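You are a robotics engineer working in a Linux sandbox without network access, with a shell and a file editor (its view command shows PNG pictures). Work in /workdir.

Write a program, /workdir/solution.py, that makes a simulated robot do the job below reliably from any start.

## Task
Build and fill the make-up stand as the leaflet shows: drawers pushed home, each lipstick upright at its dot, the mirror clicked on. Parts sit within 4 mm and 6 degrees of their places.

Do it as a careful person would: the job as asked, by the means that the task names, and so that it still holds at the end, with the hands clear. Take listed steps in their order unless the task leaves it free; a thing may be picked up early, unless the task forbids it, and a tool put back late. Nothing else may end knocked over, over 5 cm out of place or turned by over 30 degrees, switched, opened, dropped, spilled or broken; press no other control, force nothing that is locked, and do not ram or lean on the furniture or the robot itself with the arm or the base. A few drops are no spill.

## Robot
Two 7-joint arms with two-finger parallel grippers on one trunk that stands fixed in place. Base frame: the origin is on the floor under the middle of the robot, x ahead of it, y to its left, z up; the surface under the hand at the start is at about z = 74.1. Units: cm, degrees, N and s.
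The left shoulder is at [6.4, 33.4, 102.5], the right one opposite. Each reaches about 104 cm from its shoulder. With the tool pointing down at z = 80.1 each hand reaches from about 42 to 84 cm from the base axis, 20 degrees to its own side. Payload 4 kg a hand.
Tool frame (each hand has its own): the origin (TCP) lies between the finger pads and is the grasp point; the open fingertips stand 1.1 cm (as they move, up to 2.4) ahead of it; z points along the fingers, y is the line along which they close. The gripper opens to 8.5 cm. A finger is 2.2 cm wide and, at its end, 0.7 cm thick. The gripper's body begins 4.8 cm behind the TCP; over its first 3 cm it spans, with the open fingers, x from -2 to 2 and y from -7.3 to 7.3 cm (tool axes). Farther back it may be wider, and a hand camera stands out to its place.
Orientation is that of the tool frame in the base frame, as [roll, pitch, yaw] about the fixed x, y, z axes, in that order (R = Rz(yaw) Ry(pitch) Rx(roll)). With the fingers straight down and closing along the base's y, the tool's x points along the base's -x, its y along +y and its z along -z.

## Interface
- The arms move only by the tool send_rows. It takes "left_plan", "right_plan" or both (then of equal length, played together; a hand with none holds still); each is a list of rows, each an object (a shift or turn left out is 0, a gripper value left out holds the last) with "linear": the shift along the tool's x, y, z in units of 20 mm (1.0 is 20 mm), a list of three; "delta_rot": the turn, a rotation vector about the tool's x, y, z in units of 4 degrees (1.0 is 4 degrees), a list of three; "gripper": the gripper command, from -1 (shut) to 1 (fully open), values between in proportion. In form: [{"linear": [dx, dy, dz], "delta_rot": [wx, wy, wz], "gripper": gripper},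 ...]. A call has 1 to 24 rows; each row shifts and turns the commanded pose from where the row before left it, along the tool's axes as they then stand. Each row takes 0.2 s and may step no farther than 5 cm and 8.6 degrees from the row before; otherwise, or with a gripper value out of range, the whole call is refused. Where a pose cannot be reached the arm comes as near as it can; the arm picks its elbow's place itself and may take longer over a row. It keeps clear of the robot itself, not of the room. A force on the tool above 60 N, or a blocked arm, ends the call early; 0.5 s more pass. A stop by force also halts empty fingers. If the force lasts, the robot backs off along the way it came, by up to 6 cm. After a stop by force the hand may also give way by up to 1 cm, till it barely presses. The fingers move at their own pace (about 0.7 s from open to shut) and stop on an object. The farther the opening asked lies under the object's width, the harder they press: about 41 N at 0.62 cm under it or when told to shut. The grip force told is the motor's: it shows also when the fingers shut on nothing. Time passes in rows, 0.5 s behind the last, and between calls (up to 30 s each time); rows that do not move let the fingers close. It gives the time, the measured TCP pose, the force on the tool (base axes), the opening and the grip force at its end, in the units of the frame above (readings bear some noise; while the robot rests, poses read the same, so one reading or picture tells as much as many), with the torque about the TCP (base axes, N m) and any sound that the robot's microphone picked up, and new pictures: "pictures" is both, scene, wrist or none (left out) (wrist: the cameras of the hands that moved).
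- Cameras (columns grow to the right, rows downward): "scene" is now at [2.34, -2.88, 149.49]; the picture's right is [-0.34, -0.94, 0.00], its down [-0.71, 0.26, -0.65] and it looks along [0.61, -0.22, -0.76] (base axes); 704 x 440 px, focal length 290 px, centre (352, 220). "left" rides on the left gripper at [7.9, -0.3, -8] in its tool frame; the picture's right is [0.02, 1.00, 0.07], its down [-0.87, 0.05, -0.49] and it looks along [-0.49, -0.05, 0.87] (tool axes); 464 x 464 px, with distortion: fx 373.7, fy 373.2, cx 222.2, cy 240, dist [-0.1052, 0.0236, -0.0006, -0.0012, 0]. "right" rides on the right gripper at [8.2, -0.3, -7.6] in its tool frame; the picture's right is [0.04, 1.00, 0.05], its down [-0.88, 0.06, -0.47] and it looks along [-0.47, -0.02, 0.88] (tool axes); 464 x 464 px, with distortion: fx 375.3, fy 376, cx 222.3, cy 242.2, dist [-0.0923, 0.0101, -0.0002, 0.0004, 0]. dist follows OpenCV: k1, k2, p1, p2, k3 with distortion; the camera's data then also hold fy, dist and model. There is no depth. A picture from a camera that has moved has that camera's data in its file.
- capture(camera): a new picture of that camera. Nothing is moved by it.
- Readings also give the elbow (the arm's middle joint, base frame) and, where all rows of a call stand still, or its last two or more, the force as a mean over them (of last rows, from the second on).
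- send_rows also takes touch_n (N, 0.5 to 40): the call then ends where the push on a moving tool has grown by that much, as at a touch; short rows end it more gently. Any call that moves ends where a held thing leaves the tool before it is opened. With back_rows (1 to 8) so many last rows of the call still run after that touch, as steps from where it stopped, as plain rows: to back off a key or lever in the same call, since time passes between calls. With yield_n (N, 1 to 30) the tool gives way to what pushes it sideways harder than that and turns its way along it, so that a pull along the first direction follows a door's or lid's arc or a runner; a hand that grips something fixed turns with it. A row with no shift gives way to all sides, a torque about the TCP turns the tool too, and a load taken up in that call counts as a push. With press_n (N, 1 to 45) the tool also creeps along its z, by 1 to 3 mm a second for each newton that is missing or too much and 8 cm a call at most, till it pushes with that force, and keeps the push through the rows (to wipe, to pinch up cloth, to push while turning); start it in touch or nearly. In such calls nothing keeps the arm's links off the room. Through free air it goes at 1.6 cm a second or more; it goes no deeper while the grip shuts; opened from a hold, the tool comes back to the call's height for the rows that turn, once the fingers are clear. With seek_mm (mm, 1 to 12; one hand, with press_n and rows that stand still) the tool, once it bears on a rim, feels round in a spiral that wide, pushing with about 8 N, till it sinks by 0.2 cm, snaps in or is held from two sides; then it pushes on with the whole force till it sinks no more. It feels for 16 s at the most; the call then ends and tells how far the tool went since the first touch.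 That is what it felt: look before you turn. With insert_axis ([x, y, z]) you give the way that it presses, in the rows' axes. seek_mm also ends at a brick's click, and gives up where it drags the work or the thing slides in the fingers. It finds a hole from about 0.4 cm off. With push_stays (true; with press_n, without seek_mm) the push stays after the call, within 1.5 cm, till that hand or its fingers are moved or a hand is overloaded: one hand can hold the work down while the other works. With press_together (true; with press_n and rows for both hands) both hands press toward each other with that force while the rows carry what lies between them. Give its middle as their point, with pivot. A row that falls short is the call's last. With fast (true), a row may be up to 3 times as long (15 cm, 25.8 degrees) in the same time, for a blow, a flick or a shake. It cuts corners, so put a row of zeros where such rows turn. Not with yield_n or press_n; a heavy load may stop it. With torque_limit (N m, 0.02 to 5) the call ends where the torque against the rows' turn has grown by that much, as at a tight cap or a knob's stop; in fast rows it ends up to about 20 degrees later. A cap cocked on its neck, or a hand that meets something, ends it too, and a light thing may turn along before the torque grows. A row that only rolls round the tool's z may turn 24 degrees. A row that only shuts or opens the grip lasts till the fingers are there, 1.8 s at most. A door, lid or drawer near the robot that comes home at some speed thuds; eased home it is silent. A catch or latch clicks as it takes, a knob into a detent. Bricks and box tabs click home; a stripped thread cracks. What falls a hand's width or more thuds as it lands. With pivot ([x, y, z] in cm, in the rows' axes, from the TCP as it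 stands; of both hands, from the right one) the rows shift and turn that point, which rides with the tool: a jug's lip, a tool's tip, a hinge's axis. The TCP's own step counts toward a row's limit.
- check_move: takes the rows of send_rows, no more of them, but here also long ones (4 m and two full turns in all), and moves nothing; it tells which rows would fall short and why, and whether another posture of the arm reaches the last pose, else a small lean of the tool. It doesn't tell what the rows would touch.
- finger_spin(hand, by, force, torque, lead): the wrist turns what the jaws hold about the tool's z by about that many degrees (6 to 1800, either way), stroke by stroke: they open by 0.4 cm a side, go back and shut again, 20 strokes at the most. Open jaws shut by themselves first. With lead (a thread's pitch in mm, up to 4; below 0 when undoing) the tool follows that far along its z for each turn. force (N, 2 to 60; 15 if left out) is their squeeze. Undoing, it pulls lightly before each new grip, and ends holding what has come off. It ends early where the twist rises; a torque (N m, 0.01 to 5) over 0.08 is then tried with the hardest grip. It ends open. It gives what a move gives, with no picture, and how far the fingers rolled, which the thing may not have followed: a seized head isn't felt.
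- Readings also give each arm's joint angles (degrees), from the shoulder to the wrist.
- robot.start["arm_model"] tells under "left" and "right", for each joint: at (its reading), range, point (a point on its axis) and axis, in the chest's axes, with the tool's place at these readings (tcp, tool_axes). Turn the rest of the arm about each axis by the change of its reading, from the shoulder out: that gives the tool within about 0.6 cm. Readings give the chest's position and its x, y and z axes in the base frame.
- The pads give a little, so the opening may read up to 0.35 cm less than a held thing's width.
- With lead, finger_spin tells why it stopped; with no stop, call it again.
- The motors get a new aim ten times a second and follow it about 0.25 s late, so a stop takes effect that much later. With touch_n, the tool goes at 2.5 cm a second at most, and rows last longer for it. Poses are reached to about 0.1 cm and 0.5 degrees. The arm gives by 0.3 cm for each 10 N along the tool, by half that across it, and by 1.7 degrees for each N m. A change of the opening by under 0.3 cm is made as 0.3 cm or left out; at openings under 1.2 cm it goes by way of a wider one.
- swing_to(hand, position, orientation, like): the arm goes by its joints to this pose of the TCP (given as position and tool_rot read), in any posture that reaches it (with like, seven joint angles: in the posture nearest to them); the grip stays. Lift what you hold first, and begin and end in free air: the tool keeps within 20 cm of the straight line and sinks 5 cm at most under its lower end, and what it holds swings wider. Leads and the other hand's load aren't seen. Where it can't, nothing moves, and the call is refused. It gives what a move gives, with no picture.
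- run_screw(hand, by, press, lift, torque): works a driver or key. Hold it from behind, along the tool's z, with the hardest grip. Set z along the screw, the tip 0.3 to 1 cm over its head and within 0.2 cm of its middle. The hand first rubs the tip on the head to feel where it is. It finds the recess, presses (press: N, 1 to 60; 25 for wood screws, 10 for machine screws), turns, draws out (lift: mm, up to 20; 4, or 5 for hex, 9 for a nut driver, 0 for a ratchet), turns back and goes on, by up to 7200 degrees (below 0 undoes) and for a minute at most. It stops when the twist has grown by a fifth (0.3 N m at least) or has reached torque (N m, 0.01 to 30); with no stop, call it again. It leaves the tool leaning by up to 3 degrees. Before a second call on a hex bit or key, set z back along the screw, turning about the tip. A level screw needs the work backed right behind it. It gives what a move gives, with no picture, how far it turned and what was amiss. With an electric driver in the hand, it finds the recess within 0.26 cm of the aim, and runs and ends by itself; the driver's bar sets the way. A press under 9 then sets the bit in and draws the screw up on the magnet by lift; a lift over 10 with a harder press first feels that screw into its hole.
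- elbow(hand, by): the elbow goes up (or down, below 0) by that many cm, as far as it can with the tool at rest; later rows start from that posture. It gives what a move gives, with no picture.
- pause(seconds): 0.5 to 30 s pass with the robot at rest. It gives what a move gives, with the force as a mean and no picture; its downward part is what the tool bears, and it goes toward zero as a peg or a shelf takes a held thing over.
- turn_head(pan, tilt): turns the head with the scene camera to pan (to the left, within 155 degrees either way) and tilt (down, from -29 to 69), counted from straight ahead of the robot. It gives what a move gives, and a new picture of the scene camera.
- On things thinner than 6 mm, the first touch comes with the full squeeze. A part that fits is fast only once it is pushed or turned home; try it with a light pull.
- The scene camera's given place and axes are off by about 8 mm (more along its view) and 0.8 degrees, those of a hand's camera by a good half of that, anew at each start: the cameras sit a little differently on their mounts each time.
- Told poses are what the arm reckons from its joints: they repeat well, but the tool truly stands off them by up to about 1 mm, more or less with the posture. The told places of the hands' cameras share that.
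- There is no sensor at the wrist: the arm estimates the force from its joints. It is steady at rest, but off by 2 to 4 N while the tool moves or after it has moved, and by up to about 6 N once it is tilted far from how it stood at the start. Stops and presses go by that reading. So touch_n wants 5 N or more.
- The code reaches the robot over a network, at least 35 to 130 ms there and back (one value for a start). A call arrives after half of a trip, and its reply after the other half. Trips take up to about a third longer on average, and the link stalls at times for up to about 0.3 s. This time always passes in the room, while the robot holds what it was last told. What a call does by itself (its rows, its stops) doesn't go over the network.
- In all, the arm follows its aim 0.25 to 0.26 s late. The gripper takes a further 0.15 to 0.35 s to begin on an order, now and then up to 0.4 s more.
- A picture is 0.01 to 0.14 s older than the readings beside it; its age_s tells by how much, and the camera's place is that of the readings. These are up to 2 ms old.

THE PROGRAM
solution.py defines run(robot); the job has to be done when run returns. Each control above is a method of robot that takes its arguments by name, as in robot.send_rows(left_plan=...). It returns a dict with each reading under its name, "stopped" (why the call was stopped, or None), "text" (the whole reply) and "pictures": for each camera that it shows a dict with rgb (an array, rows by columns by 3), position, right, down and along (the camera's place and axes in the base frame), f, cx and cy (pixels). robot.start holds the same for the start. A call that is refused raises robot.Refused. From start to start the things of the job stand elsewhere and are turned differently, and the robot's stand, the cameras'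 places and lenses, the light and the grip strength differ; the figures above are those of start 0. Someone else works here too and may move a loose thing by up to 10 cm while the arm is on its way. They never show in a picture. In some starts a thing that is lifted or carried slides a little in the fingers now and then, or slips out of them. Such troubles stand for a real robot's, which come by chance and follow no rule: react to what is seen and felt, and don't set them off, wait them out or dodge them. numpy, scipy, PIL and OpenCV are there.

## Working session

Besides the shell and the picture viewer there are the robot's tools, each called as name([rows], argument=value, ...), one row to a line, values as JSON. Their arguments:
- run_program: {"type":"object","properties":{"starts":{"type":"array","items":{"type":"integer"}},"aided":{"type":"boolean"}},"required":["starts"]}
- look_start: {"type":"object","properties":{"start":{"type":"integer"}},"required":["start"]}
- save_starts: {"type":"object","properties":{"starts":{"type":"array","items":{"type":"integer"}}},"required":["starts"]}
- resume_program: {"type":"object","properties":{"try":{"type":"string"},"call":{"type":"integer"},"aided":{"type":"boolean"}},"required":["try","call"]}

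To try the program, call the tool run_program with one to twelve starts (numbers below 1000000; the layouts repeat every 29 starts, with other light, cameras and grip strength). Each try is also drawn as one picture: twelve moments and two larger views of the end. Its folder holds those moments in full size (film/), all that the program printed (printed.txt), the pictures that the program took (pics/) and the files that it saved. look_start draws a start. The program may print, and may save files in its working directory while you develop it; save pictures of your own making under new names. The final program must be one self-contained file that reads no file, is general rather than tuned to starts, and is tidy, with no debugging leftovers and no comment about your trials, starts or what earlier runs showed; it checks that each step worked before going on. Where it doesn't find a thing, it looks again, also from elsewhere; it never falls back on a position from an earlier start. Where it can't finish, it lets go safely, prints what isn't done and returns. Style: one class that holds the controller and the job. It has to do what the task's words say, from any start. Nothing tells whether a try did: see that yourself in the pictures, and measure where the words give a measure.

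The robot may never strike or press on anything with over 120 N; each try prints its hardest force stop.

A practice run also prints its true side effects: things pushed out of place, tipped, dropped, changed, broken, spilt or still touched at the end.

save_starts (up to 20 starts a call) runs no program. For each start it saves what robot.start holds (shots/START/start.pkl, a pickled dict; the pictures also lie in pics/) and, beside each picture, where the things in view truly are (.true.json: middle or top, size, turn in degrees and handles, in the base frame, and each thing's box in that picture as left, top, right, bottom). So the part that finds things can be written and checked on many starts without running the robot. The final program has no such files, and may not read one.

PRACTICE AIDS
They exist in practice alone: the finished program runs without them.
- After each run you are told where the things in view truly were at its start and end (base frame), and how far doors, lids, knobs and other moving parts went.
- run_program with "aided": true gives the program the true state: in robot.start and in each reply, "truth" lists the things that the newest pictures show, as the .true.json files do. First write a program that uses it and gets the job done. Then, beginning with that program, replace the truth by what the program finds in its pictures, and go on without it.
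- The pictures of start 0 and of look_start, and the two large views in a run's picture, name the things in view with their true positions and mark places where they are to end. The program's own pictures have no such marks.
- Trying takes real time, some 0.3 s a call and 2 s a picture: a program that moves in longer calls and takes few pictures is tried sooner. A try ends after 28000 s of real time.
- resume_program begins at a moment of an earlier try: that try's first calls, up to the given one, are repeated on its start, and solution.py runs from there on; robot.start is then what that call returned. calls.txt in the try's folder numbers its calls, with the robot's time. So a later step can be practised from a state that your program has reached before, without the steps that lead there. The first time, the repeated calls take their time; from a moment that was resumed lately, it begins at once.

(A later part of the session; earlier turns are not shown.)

```bash
cd /workdir && wc -l src/*.py && cat src/a_geo.py src/b_shape.py src/c_parts.py
```

```text
   177 src/a_geo.py
   149 src/b_shape.py
   165 src/c_parts.py
   207 src/d_edge.py
   155 src/e_find.py
   184 src/f_move.py
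   210 src/g_see.py
    46 src/h_hold.py
   116 src/i_plan.py
   187 src/j_put.py
   131 src/k_room.py
   247 src/m_job.py
    28 src/t_mot.py
    75 src/z_log.py
  2077 total
"""Builds and fills the make-up stand. Lengths are in cm, angles in degrees, poses are 4 x 4 matrices."""
import contextlib
import functools
import heapq
import itertools
from types import SimpleNamespace as Record

import cv2
import numpy as np
from scipy.optimize import linear_sum_assignment
from scipy.spatial import KDTree
from scipy.spatial.transform import Rotation

# ---------------------------------------------------------------- poses

X, Y, Z = np.eye(3)
norm = np.linalg.norm


def pose(place=(0, 0, 0), axes=np.eye(3)):
    result = np.eye(4)
    result[:3, :3], result[:3, 3] = axes, place
    return result


def shift(x=0., y=0., z=0.):
    return pose((x, y, z))


def turn(axis, angle=1.):
    return pose(axes=cv2.Rodrigues(np.radians(angle) * np.asarray(axis, float))[0])


def inverse(frame):
    return pose(-frame[:3, 3] @ frame[:3, :3], frame[:3, :3].T)


def apply(frame, points):
    return np.asarray(points) @ frame[:3, :3].T + frame[:3, 3]


def rotation_vector(frame):
    return Rotation.from_matrix(frame[:3, :3]).as_rotvec(degrees=True)


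def nudged(frame, step):
    """The frame shifted by step[:3] and turned by step[3:6], in its own axes."""
    return frame @ pose(step[:3]) @ turn(step[3:6])


def difference(start, end):
    """The step for which nudged(start, step) is end."""
    between = inverse(start) @ end
    return np.r_[between[:3, 3], rotation_vector(between)]


def apart(first, second):
    """Distance and angle between two poses."""
    step = difference(first, second)
    return norm(step[:3]), norm(step[3:])


def levelled(frame, z):
    return shift(frame[0, 3], frame[1, 3], z) @ turn(Z, heading(frame[:, 0]))


def unit(vectors):
    return vectors / np.maximum(norm(vectors, axis=-1, keepdims=True), 1e-9)


def wrapped(angle, period=360.):
    return (angle + period / 2) % period - period / 2


def heading(vector):
    return np.degrees(np.arctan2(vector[1], vector[0]))


def angle_between(first, second):
    return np.degrees(np.arctan2(norm(np.cross(first, second)), np.dot(first, second)))


def aligning(start, end):
    """The smallest turn that takes one direction into another."""
    return turn(unit(np.cross(start, end)), angle_between(start, end))


# ---------------------------------------------------------------- arms

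SIDES = {'left': 1, 'right': -1}
OTHER = {'left': 'right', 'right': 'left'}
UPPER_ARM, FOREARM, WRIST_TO_TCP = 42.08, 31.44, 30.95
FINGERS_DOWN = turn(X, 180)


def shoulder(hand):
    return np.array([6., 33. * SIDES[hand], 102.5])


def arm_links(hand, tools, swivel=0.):
    """Upper arm, forearm and elbow axis for an array of tool poses, with the elbow swivelled from straight up."""
    reach = tools[:, :3, 3] - WRIST_TO_TCP * tools[:, :3, 2] - shoulder(hand)
    length = np.clip(norm(reach, axis=1, keepdims=True), 15, UPPER_ARM + FOREARM - 1e-3)
    ahead = unit(reach)
    across = unit(np.cross(Z, ahead))
    up = np.cos(np.radians(swivel)) * np.cross(ahead, across) + np.sin(np.radians(swivel)) * across
    along = (UPPER_ARM ** 2 - FOREARM ** 2 + length ** 2) / (2 * length)
    upper = along * ahead + np.sqrt(UPPER_ARM ** 2 - along ** 2) * up
    return upper, length * ahead - upper, np.cross(up, ahead)


def posture(hand, tools, swivel=0.):
    """Joint angles for an array of tool poses."""
    tools = np.asarray(tools)
    *links, hinge = arm_links(hand, tools, swivel)
    upper, lower = (np.stack([np.cross(hinge, link), hinge, link], axis=2) for link in map(unit, links))
    wrist = lower.transpose(0, 2, 1) @ tools[:, :3, :3] * [-1, -1, 1]

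    def ball_joint(m):
        return [np.arctan2(m[:, 1, 2], m[:, 0, 2]), np.arccos(np.clip(m[:, 2, 2], -1, 1)),
                np.arctan2(m[:, 2, 1], -m[:, 2, 0])]

    bend = np.arccos(np.clip((upper[:, :, 2] * lower[:, :, 2]).sum(1), -1, 1))
    side = SIDES[hand]
    return np.degrees(ball_joint(upper) + [bend] + ball_joint(wrist)).T * [-side, 1, side, 1, side, 1, side]


def arm_balls(hand, tools):
    """Balls (x, y, z, radius) that enclose an arm at each of the tool poses."""
    tools = np.asarray(tools)
    upper, lower, _ = arm_links(hand, tools)
    balls = [((tools @ [x, 0, z, 1])[:, :3], radius)
             for x, z, radius in ((0, -1, 5.5), (0, -7, 7.5), (8, -9.5, 3), (1.5, -15, 7.5), (0, -23, 5.5))]
    balls += [(shoulder(hand) + upper + share * lower, 6) for share in (.25, .5, .75, 1)]
    balls += [(shoulder(hand) + share * upper, 7) for share in (.5, .75, 1)]
    return np.vstack([np.c_[centres, np.full(len(tools), radius)] for centres, radius in balls])


def ball_gap(first, second):
    return (norm(first[:, None, :3] - second[:, :3], axis=2) - first[:, None, 3] - second[:, 3]).min()


def drawn_in(hand, tool):
    """The tool pose, shifted level toward the shoulder where the arm would be overstretched."""
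    reach = tool[:3, 3] - WRIST_TO_TCP * tool[:3, 2] - shoulder(hand)
    excess = norm(reach[:2]) - np.sqrt(max(70.5 ** 2 - reach[2] ** 2, 0))
    return pose(-max(excess, 0) * unit(reach * [1, 1, 0])) @ tool


def ease(hand, tools):
    """Degrees to spare at each tool pose, to the joints' ends, a straight wrist and an upright upper arm; the elbow may stray."""
    q = np.array([posture(hand, tools, swivel) for swivel in (0, -25, 25)]).transpose(2, 0, 1)
    ends = np.minimum(112 - q[5], 166 - abs(q[6])) - [[0], [5], [5]]
    wrist = np.minimum(2 * (q[5] - 8), 170 - abs(q[4]))
    upper_arm = 12 + 2 * q[1, 0] * np.sign(100 - abs(q[0, 0]))
    return np.min([q[3, 0] - 22, 138 - q[3, 0], ends.max(0), wrist.min(0), upper_arm], axis=0)


def rows_through(poses, **more):
    return [{'linear': (step[:3] / 2).tolist(), 'delta_rot': (step[3:] / 4).tolist(), **more}
            for step in map(difference, poses, poses[1:])]


def route(hand, stops, roll):
    """Poses through the stops in small steps; the tool spins the way round that the last joint, now at roll, allows."""
    def steps(start, end, extra_spin):
        swing = rotation_vector(aligning(start[:3, 2], end[:3, 2]))
        spin = heading((inverse(turn(swing) @ start) @ end)[:, 0]) + extra_spin
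        count = int(np.ceil(max(norm(end[:3, 3] - start[:3, 3]) / 4.5, np.hypot(spin, norm(swing)) / 8.2) - 1e-3))
        return [pose(start[:3, 3] * (1 - t) + end[:3, 3] * t, (turn(swing, t) @ start @ turn(Z, spin * t))[:3, :3])
                for t in np.arange(1, count + 1) / max(count, 1)]

    path = stops[:1]
    for first, second in zip(stops, stops[1:]):
        rolls = np.unwrap(np.r_[roll, posture(hand, path + steps(first, second, 0))[:, 6]], period=360)
        path = path + steps(first, second, -360 * SIDES[hand] * round(rolls[-1] / 360))
    return path[1:] + stops[-1:] * 2


# ---------------------------------------------------------------- shapes
# A shape is made of solids (boxes and rods), which block the hand and the view, and of the edges that a camera sees.

EDGE_STEP, SKIN_STEP = .35, .6


def spaced(low, high, step):
    return np.linspace(low, high, int((high - low) / step + .87) + 1)


def line(start, end, faces=((0, 0, 0), (0, 0, 0)), step=EDGE_STEP):
    """A straight edge; faces holds the normals of the faces that meet there, times their widths."""
    start, end = np.array(start, float), np.array(end, float)
    count = int(norm(end - start) / step + .37) or 1
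    return [('edge', np.r_[start + t * (end - start), unit(end - start), faces[0], faces[1], 0])
            for t in (np.arange(count) + .7) / (count + .4)]


def ring(centre, radius, axes=(X, Y)):
    count = int(10 + 9 * radius + .37)
    angles = np.arange(count) * 2 * np.pi / count
    return [('edge', np.r_[centre + radius * (c * axes[0] + s * axes[1]), c * axes[1] - s * axes[0], np.zeros(7)])
            for c, s in zip(np.cos(angles), np.sin(angles))]


def rim(x, y, z, half_x, half_y):
    corners = [(x + a * half_x, y + b * half_y, z) for a, b in ((-1, -1), (1, -1), (1, 1), (-1, 1), (-1, -1))]
    return sum((line(*pair) for pair in zip(corners, corners[1:])), [])


def flanks(x, y, heights, radii):
    """The outline of a round upright body, which lies wherever the camera's rays graze it."""
    return [('edge', np.r_[x, y, z, Z, np.zeros(6), side * radius])
            for z, radius in np.broadcast(heights, radii) for side in (-1, 1)]


def box(xs, ys, zs, colour, edged=True):
    """A box between limits; a single number means plus and minus that much."""
    limits = np.array([(-span, span) if np.isscalar(span) else sorted(span) for span in (xs, ys, zs)], float)
    centre, half = limits.mean(1), np.ptp(limits, axis=1) / 2
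    items = [('solid', pose(centre), half, False, colour)]
    for axis, a, b in itertools.product(range(3) if edged else (), (-1, 1), (-1, 1)):
        along, first, second = np.roll(np.eye(3), -axis, 0) * [[1], [a], [b]]
        middle = centre + (first + second) * half
        items += line(middle - along * half, middle + along * half,
                      (first * 2 * abs(second @ half), second * 2 * abs(first @ half)))
    return items


def rod(x, y, zs, radius, colour, edged=True):
    items = [('solid', shift(x, y, np.mean(zs)), np.array([radius, radius, np.ptp(zs) / 2]), True, colour)]
    return items + (flanks(x, y, spaced(zs[0] + .25, zs[1] - .25, EDGE_STEP), radius) if edged else [])


def skin_of(half, is_round):
    """Points on a solid's surface, each with its normal."""
    rows = []
    if is_round:
        for radius in spaced(0, half[0], SKIN_STEP):
            for angle in spaced(0, 2 * np.pi, SKIN_STEP / max(radius, .1))[1:]:
                out = np.array([np.cos(angle), np.sin(angle), 0])
                if radius < half[0]:
                    rows += [np.r_[radius * out + side * half[2] * Z, side * Z] for side in (-1, 1)]
                else:
                    rows += [np.r_[radius * out + z * Z, out] for z in spaced(-half[2], half[2], SKIN_STEP)]
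        return np.array(rows)
    grid = np.stack(np.meshgrid(*[spaced(-h, h, min(SKIN_STEP, h)) for h in half]), -1).reshape(-1, 3)
    outside = abs(grid) > half - 1e-6
    grid, outside = grid[outside.any(1)], outside[outside.any(1)]
    return np.c_[grid, np.eye(3)[(outside / half).argmax(1)] * np.sign(grid)]


def shape(items, skin=True):
    frames, halves, rounds, colours = map(np.array, zip(*[item[1:] for item in items if item[0] == 'solid']))
    edges = np.array([item[1] for item in items if item[0] == 'edge']).reshape(-1, 13)
    result = Record(frames=frames, halves=halves, rounds=rounds, points=edges[:, :3], tangents=edges[:, 3:6],
                    faces=edges[:, 6:12].reshape(-1, 2, 3), radii=edges[:, 12])
    octagon = np.array([(np.cos(angle), np.sin(angle), z) for angle in np.arange(8) * np.pi / 4 for z in (-1, 1)])
    result.corners = np.array([apply(frame, half * (octagon if is_round else octagon.round()))
                               for frame, half, is_round in zip(frames, halves, rounds)])
    result.low, result.high = result.corners.min((0, 1)), result.corners.max((0, 1))
    result.centre, result.radius = (result.low + result.high) / 2, norm(result.high - result.low) / 2
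    if skin:
        skins = [skin_of(*solid) for solid in zip(result.halves, rounds)]
        points = np.vstack([apply(frame, rows[:, :3]) for frame, rows in zip(frames, skins)])
        normals = np.vstack([rows[:, 3:] @ frame[:3, :3].T for frame, rows in zip(frames, skins)])
        bare = distance_to(result, points + .05 * normals) > .02
        result.skin, result.normals = points[bare], normals[bare]
        result.colours = np.repeat(colours, [len(rows) for rows in skins])[bare]
    return result


def rescale(body, factor):
    body.radius *= factor
    for lengths in (body.frames[:, :3, 3], body.halves, body.points, body.radii, body.low, body.high, body.centre,
                    body.corners, body.skin):
        lengths *= factor


def in_solids(body, points):
    return (points[None] - body.frames[:, None, :3, 3]) @ body.frames[:, :3, :3]


def distance_to(body, points):
    """Signed distance from points in a shape's frame to its solids."""
    local = in_solids(body, points)
    over = abs(local) - body.halves[:, None]
    rods = body.rounds
    over[rods, :, 0] = np.hypot(local[rods, :, 0], local[rods, :, 1]) - body.halves[rods, None, 0]
    over[rods, :, 1] = -99
    a, b, c = over.transpose(2, 0, 1)
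    outside = np.sqrt(np.maximum(a, 0) ** 2 + np.maximum(b, 0) ** 2 + np.maximum(c, 0) ** 2)
    return (outside + np.minimum(np.maximum(np.maximum(a, b), c), 0)).min(0)


def hidden_by(body, eye, points, grow):
    """Which points a shape hides from an eye, all in the shape's frame."""
    start = in_solids(body, eye[None])
    ray = in_solids(body, points) - start + 1e-9
    half = body.halves[:, None] + grow
    first, second = (-half - start) / ray, (half - start) / ray
    enter, leave = np.minimum(first, second), np.maximum(first, second)
    rods = body.rounds
    a, b = (ray[rods, :, :2] ** 2).sum(2), (ray[rods, :, :2] * start[rods, :, :2]).sum(2)
    root = np.sqrt(np.maximum(b * b - a * ((start[rods, :, :2] ** 2).sum(2) - half[rods, :, 0] ** 2), 0))
    enter[rods, :, :2], leave[rods, :, :2] = ((-b - root) / a)[..., None], ((-b + root) / a)[..., None]
    return (np.maximum(enter.max(2), 3 / norm(points - eye, axis=1)) < np.minimum(leave.min(2), 1)).any(0)


def gap_to(body, frame, points, enough):
    """The distance from a placed shape to the nearest of the points, counted up to what is enough."""
    local = (points - frame[:3, 3]) @ frame[:3, :3]
    for axis in range(3):
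        local = local[abs(local[:, axis] - body.centre[axis]) < body.high[axis] - body.centre[axis] + enough]
    return distance_to(body, local).min(initial=enough)


def plan_gaps(frames, points, area):
    """The distances, seen from above, from a rectangle at each of the frames to each of the points."""
    frames = np.asarray(frames)
    local = (points - frames[:, None, :2, 3]) @ frames[:, :2, :2]
    return np.hypot(*(np.maximum(abs(local[..., i] - (low + high) / 2) - (high - low) / 2, 0) for i, (low, high) in enumerate(area)))


def thing(name, body, frame=None, hand=None):
    """A shape at a pose; the pose is in the tool frame while a hand carries it."""
    return Record(name=name, shape=body, pose=frame, hand=hand, sunk=0., stays=False)


# ---------------------------------------------------------------- the parts
# Each part's frame lies at the middle of its foot, as the part sits in the stand: x along the stand, y to its rear.
# The sizes are nominal; the kit's true scale is measured in the pictures.

SLOTS = (-11.8, 0., 11.8)
HOLES = (-9., -5.4, -1.8, 1.8, 5.4, 9.)
CUPS = {'powder brush': (-10., 10.), 'shadow brush': (-5.6, 5.6)}
BAYS = (-5.9, 5.9)
FOOTPRINT = np.array([(-13.2, 13.2), (-7.5, 7.5)])
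FORECOURT = np.array([(-11.3, 11.3), (-21.6, -7.5)])  # where the drawers are led in
ROUND = 24
SHADES = ('ruby', 'rose', 'coral', 'plum', 'cocoa', 'onyx')
SLOT_Y, GROOVE_Y, DRAWER_Y, HOLE_Y, DOT_Y, CUP_Y = .1, 6.55, .2, .1, -1.68, 5.2
BASE_TOP, TAB, STOREY, DECK_TOP, HOLE_FLOOR, HOLDER_TOP, CUP_TOP, POST_TOP, PIN = 1.4, .8, 5.8, .9, 1.3, 2.9, 3.7, 7., 1.25


def base_items():
    items = box(13.2, 7.5, (.22, BASE_TOP), 'wood') + box(12.4, 6.7, (0, .22), '', False)
    return items + rim(0, GROOVE_Y, BASE_TOP, 12.05, .335) + sum((rim(x, SLOT_Y, BASE_TOP, .44, 2.55) for x in SLOTS), [])


def upright_items():
    items = [item for item in box(.4, 6, (TAB, TAB + STOREY), 'wood') if item[0] == 'solid' or abs(item[1][1]) > 2.5]
    return items + [item for item in box(.38, 2.48, (.05, 7.3), 'wood')
                    if item[0] == 'solid' or not TAB < item[1][2] < TAB + STOREY]


def deck_items():
    items = box(13.2, (-6.6, 7.4), (0, DECK_TOP), 'wood') + box(10.8, (-2.4, 1.8), (DECK_TOP, HOLDER_TOP), 'white')
    items += box(1.18, (CUP_Y - 1.18, CUP_Y + 1.18), (DECK_TOP, CUP_TOP), 'brass') + rim(0, CUP_Y, CUP_TOP, .64, .64)
    for x in SLOTS[::2]:
        items += rim(x, 0, DECK_TOP, .44, 2.55)
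    for x in HOLES:
        items += ring((x, HOLE_Y, HOLDER_TOP), 1.) + ring((x, DOT_Y, HOLDER_TOP), .47)
    for x in sum(CUPS.values(), ()):
        items += rod(x, CUP_Y, (DECK_TOP, CUP_TOP), .9, 'brass')
    return items


def drawer_items():
    items = [item for item in box(5.35, 6, (0, 5.45), 'pink') if item[0] == 'edge'] + rim(0, 0, 5.45, 4.96, 5.61)
    for side in (-1, 1):
        items += box((4.96 * side, 5.35 * side), 6, (0, 5.45), 'pink', False)
        items += box(5.35, (5.61 * side, 6 * side), (0, 5.45), 'pink', False)
    return items + box(5.35, 6, (0, .4), 'pink', False) + box(.75, (-7.95, -6), (2.05, 4.1), 'brass')


def lipstick_items(shade):
    items = rod(0, 0, (0, 2.55), .94, 'brass') + rod(0, 0, (2.55, 7.1), .94, shade)
    return items + ring(.05 * Z, .92) + ring(2.55 * Z, .94) + ring(7.08 * Z, .92)


def brush_items(handle, head, heights, radii):
    items = rod(0, 0, (0, 7.5), .6, handle) + rod(0, 0, (7.5, 9.5), .6, 'brass') + ring(.05 * Z, .58) + ring(7.5 * Z, .6)
    for low, high, radius in zip(heights, heights[1:], radii):
        items += rod(0, 0, (low, high), radius, head, False)
    return items


def mirror_items():
    disc = shift(z=5.65) @ turn(X, 90)
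    items = [('solid', disc, np.array([4, 4, .42]), True, 'brass'), ('solid', disc, np.array([3.7, 3.7, .6]), True, '')]
    for radius, y in ((4, -.42), (4, .42), (3.7, -.6), (3.7, .6)):
        items += ring((0, y, 5.65), radius, (X, Z))
    return items + rod(0, 0, (0, 1.7), .86, 'brass') + ring(.05 * Z, .84)


def leaflet_items():
    """The board, with the wooden patches of its two boldest drawings."""
    patches = ((6.1, 18.4), (1.7, 3.5)), ((6.1, 18.4), (5.4, 7.7)), ((-5, -1), (2.4, 4))
    return box(20.9, (0, .2), (0, 29.7), '') + sum((box(xs, (-.06, 0), zs, 'wood', False) for xs, zs in patches), [])


def grips(width, closing, xs, ys, zs, cost=0., leans=range(-60, 61, 10), reach=1.):
    """Ways to hold a part: the fingers close along an axis, lean about it and reach so far past one of the points."""
    return [Record(width=width, closing=closing, point=np.array(point, float), lean=lean, flip=flip, reach=reach,
                   cost=cost + .6 * norm(np.abs(point) - np.abs([xs[0], ys[0], zs[0]])),
                   axes=aligning(Y, closing) @ turn(Y, lean) @ FINGERS_DOWN @ turn(Z, flip))
            for point in itertools.product(xs, ys, zs) for flip in (0, 180) for lean in leans]


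def low_grips(width, closing, xs, ys, zs, height, downs=(-90, 90)):
    """Grips for a fallen part, whose points lie at that height above the table; at the leans in downs the tool points down."""
    return [grip for down in downs for tilt in (0, -15, 15, -30, 30) for slope in [np.radians(abs(tilt))]
            for grip in grips(width, closing, xs, ys, zs, 8 + .15 * abs(tilt) / height, [down + tilt],
                              (.95 * height - .14 - 1.1 * np.sin(slope)) / np.cos(slope))]


PUSHES = grips(0, X, [0], [-13], [3.5], leans=range(-30, 61, 15)) + grips(0, Y, [0], [-13], [3], 2, range(-45, 46, 15))


def all_kinds():
    """Each kind of thing: how many ways round it looks the same, its grips, the depth of its seat, the ways in which it
    may fall, and how high it stands at first and how deep in its holder."""
    def kind(items, symmetry, holds=(), depth=0., falls=(turn(X, 90),), stance=pose(), sunk=0.):
        return Record(shape=shape(items), symmetry=symmetry, stance=stance, sunk=sunk, depth=depth, falls=falls,
                      turns=np.array([turn(Z, 360 * i / symmetry) for i in range(symmetry)]),
                      grips=[grip for grip in holds if symmetry == 1 or grip.closing[2] or not grip.flip])

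    raised, cup = shift(z=.38), CUP_TOP - DECK_TOP
    upright = (grips(.8, X, [0], [0, -2, 2, -4.6, 4.6], [5.2, 6.2]) + grips(.8, X, [0], [0], [6.95], 4)
               + grips(.8, X, [0], [-6, 6], [5], 9) + grips(.8, X, [0], [0, -1.5, 1.5], [7.7, 7.9], 16)
               + low_grips(STOREY, Z, [0], [-4.2, 4.2], [TAB + STOREY / 2], .4))
    panel = grips(.6, Y, [-2.5, 2.5, -5, 5, -8, 8], [0], [4.4, 5.5]) + low_grips(6.47, Z, [0, -4, 4, -8, 8], [0], [3.27], .3, [0])
    deck = grips(4.2, Y, [0, -2.8, 2.8, -7, 7], [-.3], [2.3, 2.7]) + grips(2.36, X, [0], [CUP_Y], [2.7], 5)
    drawer = (grips(.39, Y, [-2.4, 2.4], [-5.8], [4]) + grips(.39, Y, [0], [5.8], [4], 3)
              + grips(.39, X, [-5.15, 5.15], [-3.5], [4], 9) + grips(1.5, X, [0], [-7.4, -7.9], [3.1], 6, range(-30, 211, 15))
              + grips(2.05, Z, [0], [-7.4], [3.08], 9, range(-90, 91, 30)))
    brush = grips(1.2, Y, [0], [0], [7, 6, 8, 4.5]) + low_grips(1.2, Y, [0], [0], [7, 3.5], .6)
    post = grips(1.2, Y, [0], [0], [5.4]) + low_grips(1.2, Y, [0], [0], [5.4, 2], .6)
    mirror = grips(1.2, Y, [0], [0], [6.7]) + low_grips(1.72, X, [0], [0], [.2], .86)
    lipstick = grips(1.88, Y, [0], [0], [5.3]) + low_grips(1.88, Y, [0], [0], [5.3, 1.8], .94)
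    return {
        'base': kind(base_items(), 1, falls=()),
        'upright': kind(upright_items(), 2, upright, TAB, [turn(Y, 90)], raised, 1.2),
        'back panel': kind(box(12, .3, (.03, 6.5), 'white'), 2, panel, TAB, stance=raised),
        'deck': kind(deck_items(), 1, deck, TAB, ()),
        'drawer': kind(drawer_items(), 1, drawer, falls=[turn(X, -90), turn(Y, 90), turn(Y, -90), turn(X, 180)]),
        'powder brush': kind(brush_items('onyx', 'sable', (9.5, 10.6, 12.8, 13.4), (.9, 1.3, .9)),
                             ROUND, brush, cup, [turn(X, 87)], raised, 2.3),
        'shadow brush': kind(brush_items('teal', 'cream', (9.5, 11.1, 11.8), (.55, .35)), ROUND, brush, cup, stance=raised, sunk=2.3),
        'post': kind(box(.6, .6, (0, POST_TOP), 'brass') + rod(0, 0, (POST_TOP, POST_TOP + PIN), .29, 'brass'),
                     4, post, cup, stance=raised, sunk=2.3),
        'mirror': kind(mirror_items(), 2, mirror, PIN, [turn(X, 92)], shift(z=.9)),
        'leaflet': kind(leaflet_items(), 1, falls=(), stance=turn(X, -30)),
        **{shade + ' lipstick': kind(lipstick_items(shade), ROUND, lipstick, HOLDER_TOP - HOLE_FLOOR) for shade in SHADES}}


def resting(body, turned):
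    """The pose in which a shape, so turned, lies on the floor of its frame."""
    corners = apply(turned, body.corners)
    return shift(*-apply(turned, body.centre)[:2], -corners[..., 2].min()) @ turned


def seat_of(place):
    return place.host.part.pose @ place.seat


def fingertip(opening):
    """How far the fingertips stand ahead of the TCP."""
    return np.sqrt(5.749 ** 2 - (opening / 2 - .57) ** 2) - 3.3


@functools.lru_cache(maxsize=None)
def hand_shape(opening, skin=False):
    gap, tip = opening / 2, fingertip(opening)
    boxes = [(2, 6.3 + gap / 4, (-9.8, -4.75)), ((-5.4, -3), 1.5, (-12.3, -8.2)),
             ((6.4, 9.9), 1.7, (-11.6, -7.6)), ((3, 8), 1.7, (-14, -10.5)), ((3.8, 7.6), 4.7, (-17, -14))]
    items = rod(0, 0, (-14, -8.5), 3.9, '', False) + rod(0, 0, (-36, -14), 4.9, '', False)
    for side in (-1, 1):
        def span(inner, outer):
            return side * inner, side * min(outer, 7.4)

        boxes += [(1.1, span(gap, gap + .7), (tip - 3.75, tip)), (.8, span(gap + .1, gap + 1.25), (tip - 4.2, tip - .65)),
                  (1.35, span(gap + .1, gap + 3), (tip - 5.8, tip - 4.2)),
                  (1.95, span(gap + .1, gap + 1.4), (tip - 5.8, tip - 4.4)),
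                  (1.95, span(.7 * gap + .2, gap + 4.4), (-4.75, tip - 5.6))]
        for x, y in ((1.103, .156), (1.103, .664), (-1.088, .005)):
            items += line((x, side * (gap + y), tip - 3.4), (x, side * (gap + y), tip - .5), step=.2)
        items += line((-.7, side * gap, tip + .01), (.7, side * gap, tip + .01), step=.15)
        for x, z in ((1.06, tip - .272), (1.1, tip - 3.732)):
            items += line((x, side * (gap + .18), z), (x, side * (gap + .6), z), step=.05)
    return shape(items + sum((box(*limits, '', False) for limits in boxes), []), skin)
```

```bash
cd /workdir && cat src/f_move.py src/g_see.py
```

```text
# ---------------------------------------------------------------- the controller and the job

ATTEMPTS = 4
WIDE_OPEN = 8.5
STAND_OFF = 7.  # from how far back the hand closes in on a part
ON_TABLE = np.array([.4, .4, .05, .1, .1, 2.5])  # how far a pose may be off: three shifts and three turns
IN_STAND = np.array([.15, .15, .15, 2, 2, 2])
ARM_ERROR = np.array([.06, .06, .06, .1, .1, .1])
HANDOVER = 22.  # what passing a part from hand to hand costs, against strained joints and tight gaps
DRAWN_OUT, ON_LEDGE = 14.4, 13.2  # how far from home a drawer is clear of the base, and over it but clear of the deck
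RELEASES = (3., 5.)  # how far from home a drawer may be let go
FOUND = .45  # edge support times colour match from which a thing counts as seen
GAZES = np.array([turn(Z, bearing) @ turn(X, -90 - dip) @ turn(Z, roll)  # ways for a camera to face
                  for bearing in range(0, 360, 20) for dip in (25, 40, 57, 75) for roll in range(0, 360, 30)])


class StandBuilder:
    def __init__(self, robot):
        self.robot, self.state = robot, robot.start
        self.aims = {hand: self.tool(hand) for hand in SIDES}
        self.mounts = {hand: Record(pose=pose(), told=inverse(self.tool(hand)) @ told_camera(robot.start['pictures'][hand]))
                       for hand in SIDES}
        self.parks = {hand: shift(44, 44 * side, 108) @ FINGERS_DOWN for hand, side in SIDES.items()}
        self.kinds = all_kinds()
        self.scale, self.height = 1., 74.  # of the kit and of the table; both are measured in the survey
        self.things = []  # all that has been found
        self.stand = []  # the parts that sit in their places
        self.holders = np.zeros((0, 3))  # points on the dark rack, block and plate that the parts come in
        self.places = []
        self.table = self.margins = None  # maps of the table top, and of how far each cell lies within its usable part
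        self.lost = []  # things that have to be found again
        self.heard, self.dots_read = '', False
        self.base = self.way = self.plan = None

    # ------------------------------------------------------------ moving

    def tool(self, hand):
        axes = Rotation.from_euler('xyz', self.state[hand + '_tool_rot'], degrees=True).as_matrix()
        return pose(self.state[hand + '_position'], axes)

    def opening(self, hand):
        return self.state[hand + '_opening']

    def held(self, hand):
        return [item for item in self.things if item.hand == hand]

    def where(self, item):
        return self.tool(item.hand) @ item.pose if item.hand else item.pose

    def play(self, paths, opening=None, **options):
        """Leads hands through lists of poses; returns why they were stopped, or None."""
        count, plans = max(map(len, paths.values())), {}
        grip = {} if opening is None else {'gripper': float(np.clip(2 * opening / WIDE_OPEN - 1, -1, 1))}
        for hand, path in paths.items():
            path = [self.aims[hand]] + path + path[-1:] * (count - len(path))
            plans[hand + '_plan'], self.aims[hand] = rows_through(path, **grip), path[-1]
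        for first in range(0, count, 24):
            self.state = self.robot.send_rows(**{key: rows[first:first + 24] for key, rows in plans.items()}, **options)
            self.heard += str(self.state.get('heard', ''))
            if self.state['stopped']:
                break
        log_play(self, paths, opening, options)  #D
        for hand in paths:
            distance, angle = apart(self.aims[hand], self.tool(hand))
            if self.state['stopped'] or 'press_n' in options or distance > .6 or angle > 2.5:
                self.aims[hand] = self.tool(hand)
        return self.state['stopped']

    def move(self, hand, goal, step=2., **options):
        """A short straight move that ends at rest."""
        start = self.aims[hand]
        change = difference(start, goal)
        count = int(max(norm(change[:3]), norm(change[3:]) / 2) / step) + 1
        return self.play({hand: [nudged(start, change * (i + 1) / count) for i in range(count)] + [goal]}, **options)

    def set_opening(self, hand, opening):
        self.play({hand: [self.aims[hand]] * 2}, opening)

    def obstacles(self, without=()):
        return np.vstack([self.holders] + [apply(item.pose, item.shape.skin) for item in self.things
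                                           if not item.hand and all(item is not other for other in without)])

    def hand_points(self, hand):
        """Points on a hand and on what it holds."""
        return np.vstack([apply(self.tool(hand), hand_shape(round(self.opening(hand), 1), True).skin)]
                         + [apply(self.where(item), item.shape.skin) for item in self.held(hand)])

    def clearance(self, body, frames, points, enough):
        """The least distance of a shape, at any of the poses, from the points and from the table."""
        centres = np.array([apply(frame, body.centre) for frame in frames])
        reach = body.radius + enough
        points = points[((points > centres.min(0) - reach) & (points < centres.max(0) + reach)).all(1)]
        return min(min(gap_to(body, frame, points, enough), apply(frame, body.corners)[..., 2].min() - self.height)
                   for frame in frames)

    def room(self, hand, tool, points, enough=3.):
        """The clearance of a hand as it is now, with what it holds, at a tool pose."""
        load = [(hand_shape(round(self.opening(hand), 1)), tool)] + [(item.shape, tool @ item.pose) for item in self.held(hand)]
        return min(self.clearance(body, [frame], points, enough) for body, frame in load)

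    def arm_gap(self, hand, tools):
        """How near an arm and its load come to the other arm and its load, at any of the tool poses."""
        def balls(side, poses):
            loads = [np.c_[apply(tool @ item.pose, spread_out(item.shape.corners.reshape(-1, 3), 10)), np.ones(10)]
                     for item in self.held(side) for tool in poses]
            return np.vstack([arm_balls(side, poses)] + loads)

        return ball_gap(balls(hand, tools), balls(OTHER[hand], [self.tool(OTHER[hand])]))

    def strain(self, hand, tools, spare=2.):
        """A cost for each tool pose: for joints near their limits and for spinning the wrist; infinite out of reach."""
        margin = ease(hand, tools)
        spin = abs(posture(hand, tools)[:, 6] - self.state[hand + '_joint angles'][6])
        wrists = tools[:, :3, 3] - WRIST_TO_TCP * tools[:, :3, 2]
        return np.where((margin > spare) & (wrists[:, 0] > 18), .02 * np.maximum(28 - margin, 0) ** 2 + .02 * spin, np.inf)

    def plan_travel(self, hand, goal):
        """The lowest way to a pose that keeps clear of everything on the table."""
        start, points = self.aims[hand], self.obstacles()
        if self.held(OTHER[hand]):
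            points = np.vstack([points, self.hand_points(OTHER[hand])])
        ends = [(end[:3, 3], self.room(hand, end, points)) for end in (start, goal)]
        best = np.inf, None
        for back, rise, lean in itertools.product((0, 9), (0, 3, 6, 10, 15, 21, 28), (0, 25)):
            first, last = (drawn_in(hand, end @ shift(z=-back)) if back else end for end in (start, goal))
            level = max(first[2, 3], last[2, 3]) + rise
            stops = [shift(z=min(level, max(end[2, 3], self.height + 38)) - end[2, 3]) @ end for end in (first, last)]
            stops = [drawn_in(hand, pose(stop[:3, 3], (turn(Y, -lean) @ stop)[:3, :3])) for stop in stops]
            path = route(hand, [start, first, *stops, last, goal], self.state[hand + '_joint angles'][6])
            squeeze = max(min([2.5] + [free - .4 + .1 * norm(tool[:3, 3] - end) for end, free in ends])
                          - self.room(hand, tool, points)
                          for one, two in zip([start] + path, path) for tool in (nudged(one, difference(one, two) / 2), two))
            fault = 20 * max(squeeze, 0) + max(-ease(hand, path).min(), 0)
            if fault < best[0]:
                best = fault, path
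            if best[0] <= 2 + back:
                break
        log('travel fault', hand, best[0], 'ease', ease(hand, best[1]).min(), posture(hand, best[1])[ease(hand, best[1]).argmin()].round(), ease(hand, best[1]).argmin(), len(best[1]), start, goal) if best[0] else None  #D
        if best[0] > 30 or ends[1][1] < .1:
            raise RuntimeError('there is no free way for the arm')
        return best[1]

    def can_follow(self, hand, path):
        """Whether an arm is bent the usual way and can follow a path from there."""
        joints = self.state[hand + '_joint angles']
        rows = rows_through([self.aims[hand]] + path[::-1 - len(path) // 24][::-1])
        return joints[1] > -15 and joints[5] > 0 and 'fall short' not in self.robot.check_move(**{hand + '_plan': rows})['text']

    def follow(self, hand, path):
        stopped = self.play({hand: path})
        if stopped:
            raise RuntimeError(stopped)

    def travel(self, hand, goal, later=()):
        """Moves through free air; the other arm makes way for this and for the poses that come later."""
        path = self.plan_travel(hand, goal)
        if not self.held(OTHER[hand]) and self.arm_gap(hand, path + list(later)) < 5:
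            self.park(OTHER[hand])
        if not self.can_follow(hand, path):
            log('TANGLED', hand, np.array(self.state[hand + '_joint angles']), goal)  #D
            for side in (hand,) if self.held(OTHER[hand]) else (OTHER[hand], hand):
                self.park(side)
            path = self.plan_travel(hand, goal)
        self.follow(hand, path)
        distance, angle = apart(self.tool(hand), goal)
        if distance > .8 or angle > 2.5:
            raise RuntimeError(f'the {hand} arm did not arrive')
        if distance > .25:
            self.aims[hand] = self.tool(hand)
        if norm(shoulder(hand) + arm_links(hand, goal[None])[0] - self.state[hand + '_elbow']) > 11:
            self.state = self.robot.elbow(hand=hand, by=20)

    def park(self, hand):
        """Takes an arm out of the way and into its usual posture."""
        goal = self.parks[hand]
        if apart(self.tool(hand), goal)[0] > 2:
            self.follow(hand, self.plan_travel(hand, goal))
        usual = posture(hand, [goal])[0]
        if abs(usual - self.state[hand + '_joint angles']).max() > 60:
            log('SWING', hand, np.array(self.state[hand + '_joint angles']))  #D
            self.state = self.robot.swing_to(hand=hand, position=goal[:3, 3].tolist(), orientation=[180, 0, 0], like=usual.tolist())
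            self.aims[hand] = self.tool(hand)

    # ------------------------------------------------------------ looking

    def picture(self, hand):
        shot, mount = self.robot.capture(camera=hand)['pictures'][hand], self.mounts[hand]
        tools = {hand: told_camera(shot) @ inverse(mount.told), OTHER[hand]: self.tool(OTHER[hand])}
        return make_view(hand, shot, mount, tools, [thing('hand', hand_shape(self.opening(side)), pose(), side) for side in tools])

    def viewpoint(self, hand, points, distance, dislike):
        """The best tool pose from which to see the points, and its cost; dislike rates the lines of sight."""
        target, camera = points.mean(0), self.mounts[hand].told @ self.mounts[hand].pose
        obstacles, other = self.obstacles(), OTHER[hand]
        blockers = [(item.shape, self.where(item), -.1) for item in self.things]
        blockers.append((hand_shape(round(self.opening(other), 1)), self.tool(other), .3))
        tools = np.vstack([pose(target) @ GAZES @ shift(z=-distance - more) @ turn(X, -7) @ inverse(camera) for more in (0, 7, 16)])
        towards = apply(inverse(self.aims[hand] @ camera @ turn(X, 7)), target)
        if angle_between(towards, Z) < 14 and norm(towards) > distance - 5:
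            tools = np.vstack([tools, self.aims[hand][None]])
        eyes = (tools @ camera)[:, :3, 3]
        costs = self.strain(hand, tools, 10) + dislike(unit(target - eyes)) + .5 * abs(norm(target - eyes, axis=1) - distance)
        costs += 4 * (norm(tools[:, :3, 3] - self.aims[hand][:3, 3], axis=1) > .1)
        best = np.inf, None
        for index in np.argsort(costs):
            if costs[index] >= best[0]:
                break
            if self.arm_gap(hand, [tools[index]]) > 6:
                cost = costs[index] + 25 * (1 - unhidden(eyes[index], points, blockers).mean())
                if cost < best[0] and self.clearance(hand_shape(WIDE_OPEN), [tools[index]], obstacles, 4) > 3.9:
                    best = cost, tools[index]
        return best

    def look_at(self, points, distance, dislike, hands=SIDES):
        """A picture of the points by the free hand that sees them best, as a list of one view or none."""
        options = [(*self.viewpoint(hand, points, distance, dislike), hand) for hand in hands if not self.held(hand)]
        cost, tool, hand = min(options, key=lambda option: option[0])
        log('look_at', hand, cost)  #D
        if tool is None:
            return []
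        if sum(apart(tool, self.aims[hand])) > .1:
            self.travel(hand, tool)
        if self.opening(hand) < 8:
            self.set_opening(hand, WIDE_OPEN)
        return [self.picture(hand)]

    def look_round(self, place, distance, count, hands=SIDES):
        """Pictures of a place from several sides."""
        views = []

        def dislike(rays):
            return 20 * abs(rays[:, 2] + .85) + sum(30 * np.maximum(rays @ view.told[:3, 2] - .5, 0) for view in views)

        for _ in range(count):
            views += self.look_at(np.array([place]), distance, dislike, hands)
        return views

    def sweep(self, skew=0):
        """Pictures of the whole table from above, by both hands at once."""
        columns = [((8, 0), (-52, -4)), ((28, 10), (-34, -3)), ((44, 20), (-12, 0))]
        views = []
        for x, lean, row in ((66, 36, columns), (45, 27, columns[::-1])):
            for column in row:
                goals = {hand: shift(x - skew / 4, y, self.height + 38) @ turn(X, roll) @ turn(Z, -skew * SIDES[hand])
                         @ turn(Y, -lean) @ FINGERS_DOWN for hand, (y, roll) in zip(SIDES, column)}
                views += self.look_from(goals, WIDE_OPEN)
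        return views

    def look_from(self, goals, opening):
        """Takes the free hands, high above the table, to their goals, and a picture with each."""
        paths, goals = {}, {hand: goal for hand, goal in goals.items() if not self.held(hand)}
        for hand, goal in goals.items():
            above = drawn_in(hand, shift(z=goal[2, 3] - self.aims[hand][2, 3]) @ self.aims[hand])
            paths[hand] = route(hand, [self.aims[hand], above, goal], self.state[hand + '_joint angles'][6])
        self.play(paths, opening)
        return [self.picture(hand) for hand in goals]

    # ------------------------------------------------------------ finding

    def resize(self, factor):
        self.scale *= factor
        for name, kind in self.kinds.items():
            rescale(kind.shape, 1 if name == 'leaflet' else factor)

    def spread(self, item, spread):
        """The spread of a thing's pose, without the turn that a round thing doesn't show."""
        return np.array(spread, float) * [1, 1, 1, 1, 1, self.kinds[item.name].symmetry != ROUND]

    def overlaps(self, item, others):
        points = apply(item.pose, item.shape.skin - .15 * item.shape.normals)
        return any((distance_to(other.shape, apply(inverse(self.where(other)), points)) < -.1).mean() > .08 for other in others
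                   if norm(self.where(other)[:3, 3] - item.pose[:3, 3]) < item.shape.radius + other.shape.radius)

    def likeliest(self, name, views, others, stances, near=None, height_doubt=.15, tilt_doubt=.5):
        """The best match in the views for a kind of thing that is none of the others, with its score."""
        kind, area = self.kinds[name], self.table
        if near is not None:
            area = area * (norm(GRID_ORIGIN + CELL * np.stack(np.indices(GRID_CELLS), -1) - near[:2], axis=2) < 22)
        layer = layer_maker(views, others, self.height, self.table)

        def offers(stance, sunk):
            period = 360 / kind.symmetry if stance[2, 2] > .99 else 360
            for score, frame in proposals(marks_of(kind.shape, stance, sunk), period, layer, area if area.any() else self.table):
                item = thing(name, kind.shape, shift(z=self.height) @ frame @ stance)
                item.sunk = sunk
                yield score, item

        best = -1., None
        ranked = heapq.merge(*itertools.starmap(offers, stances), key=lambda offer: -offer[0])
        for rank, (_, item) in enumerate(itertools.islice(ranked, 20)):
            upward = abs(item.pose[2, :3])
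            shifts = (.25 + .05 * (kind.shape.high - kind.shape.low)) * (1 - upward) + height_doubt * upward
            spread = self.spread(item, np.r_[shifts, tilt_doubt * (1 - upward) + 3 * upward])
            if kind.shape.radius < 5.5:
                adjust(sightings(views, [item], others), [(item, spread * [1, 1, 1, 1, 1, 4], item.pose)], (3, 2))
            result = fit(item, views, spread, others, wide=kind.shape.radius >= 5.5)
            score = result.support * result.amount / (result.amount + 8) * colour_match(item, views, others)
            if score > best[0] and not self.overlaps(item, others):
                best = score, item
            if best[0] > FOUND + .1 and rank >= (6 if kind.symmetry == 1 else 1):
                break
        log('likeliest', name, best[0], rank, best[1] and best[1].pose[:3, 3])  #D
        return best

    def find(self, name, views, near=None, stances=None, **options):
        """Finds a thing that isn't known yet. Where the views don't show it, more are taken and added to them."""
        kind = self.kinds[name]
        for attempt in range(6):
            score, item = self.likeliest(name, views, self.things, stances or [(kind.stance, kind.sunk)],
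                                         near if attempt < 3 else None, **options)
            if score > FOUND - .02 * attempt:
                self.things.append(item)
                return item
            place = near if near is not None and attempt == 0 else item and apply(item.pose, item.shape.centre)
            if attempt in (2, 4) or place is None:
                for hand in SIDES:
                    self.park(hand)
                views += self.sweep(20 * attempt - 10)
            else:
                views += self.look_round(place, 22 + kind.shape.radius, 2)
        raise LookupError(f'the {name} is nowhere to be seen')

    def calibrate_on_fingers(self, hand, views):
        """Finds how a camera sits on its hand from where it shows the fingers."""
        mount, trials = self.mounts[hand], []
        for offset in (-.7, 0, .7):
            mount.pose = shift(y=offset)
            search(finger_sightings(views), mount, [.4, .3, .5, .1, .1, .4],
                   lambda seen: -leverage(seen, camera_of(seen.view, seen.subject)))
            fingers = finger_sightings(views)
            adjust(fingers, [(mount, np.full(6, .5), pose())])
            trials.append((support(fingers)[0], mount.pose))
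        mount.pose = max(trials, key=lambda trial: trial[0])[1]

    def calibrate(self, views, parts):
        """Fits the cameras' mounts, the kit's scale and the table's height to parts that stand on the table."""
        def scale_and_height(seen):
            outward = ((seen.world - seen.subject.pose[:3, 3]) * seen.gain).sum(1)
            return np.c_[.03 * outward, seen.gain[:, 2]] * (seen.subject.hand is None)

        for tolerance in (5, 4, 3, 2, 1.5, 1, .8, .8):
            for part in parts:
                part.pose = levelled(part.pose, self.height)
            free = [(mount, np.full(6, .5), pose()) for mount in self.mounts.values()]
            free += [(view.error, .6 * ARM_ERROR, pose()) for view in views]
            free += [(part, np.array([1, 1, 0, 0, 0, 5.]), part.pose) for part in parts]
            step, _ = adjust(sightings(views, parts, self.things) + finger_sightings(views[:6]), free, (tolerance,),
                             scale_and_height, 2)
            self.resize(1 + .03 * step[-2])
            self.height += step[-1]
        log('calibrated', self.scale * 26.4, self.height, *[difference(pose(), m.pose) for m in self.mounts.values()], support(sightings(views, parts, self.things))[0], support(finger_sightings(views[:6]))[0])  #D

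    def survey(self):
        """Calibrates the hand cameras and finds all parts and what stands in their way."""
        views = self.look_from({hand: shift(58, y, self.height + 38) @ turn(Y, -30) @ FINGERS_DOWN
                                for hand, y in zip(SIDES, (16, -30))}, 2.5) + self.sweep()
        for hand, mount in self.mounts.items():
            own = [view for view in views if view.name == hand]
            self.calibrate_on_fingers(hand, own[:2])
            mount.table = table_colour(own, self.height)
        self.resize(.96 / self.scale)
        self.things = []
        self.table = table_area(views, self.height)
        large = ('base', 'deck', 'drawer', 'drawer')
        self.height = np.median([self.find(name, views, height_doubt=.8).pose[2, 3] for name in large])
        self.calibrate(views, self.things)
        self.things = []
        self.base, *_ = parts = [self.find(name, views) for name in large]
        self.find('leaflet', views)
        for hand, side in SIDES.items():
            self.parks[hand][1, 3] = side * max(44, side * self.base.pose[1, 3] + 42)
        for hand in SIDES:
            self.park(OTHER[hand])
            views += self.look_round(self.base.pose[:3, 3], 34, 3, [hand])
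        self.calibrate(views, parts)
        rack = self.find('upright', views).pose[:3, 3] + 4 * Z
        for name in ('back panel', 'upright', 'upright'):
            self.find(name, views, rack)
        for shade in SHADES:
            self.find(shade + ' lipstick', views)
        brushes = [self.find(name, views) for name in CUPS for _ in CUPS[name]]
        self.find('post', views, np.mean([part.pose[:3, 3] for part in brushes], axis=0) + 5 * Z)
        self.find('mirror', views)
        layer = layer_maker(views, self.things, self.height, self.table)
        dark = cv2.morphologyEx(np.uint8(np.maximum(layer('dark', .4), layer('dark', 2.6)) > .55), cv2.MORPH_OPEN, np.ones((4, 4)))
        cells = GRID_ORIGIN + 2 * CELL * np.argwhere(dark[::2, ::2])
        cells = cells[KDTree([item.pose[:2, 3] for item in self.things if self.kinds[item.name].stance[2, 3]]).query(cells)[0] < 6]
        self.holders = np.vstack([np.c_[cells, np.full(len(cells), self.height + z)] for z in (.9, 2.6)])
        patch = cv2.fillConvexPoly(0 * dark, cv2.convexHull(np.int32(cells_of(self.obstacles(self.loose('leaflet')))).T[:, ::-1].copy()), 1)
        bare = cv2.morphologyEx(np.uint8(layer('table', 0) > .42), cv2.MORPH_CLOSE, np.ones((4, 4)))
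        self.margins = CELL * cv2.distanceTransform(patch | bare & cv2.dilate(patch, np.ones((70, 70))), cv2.DIST_L2, 3)
        log_survey(self, views)  #D
```

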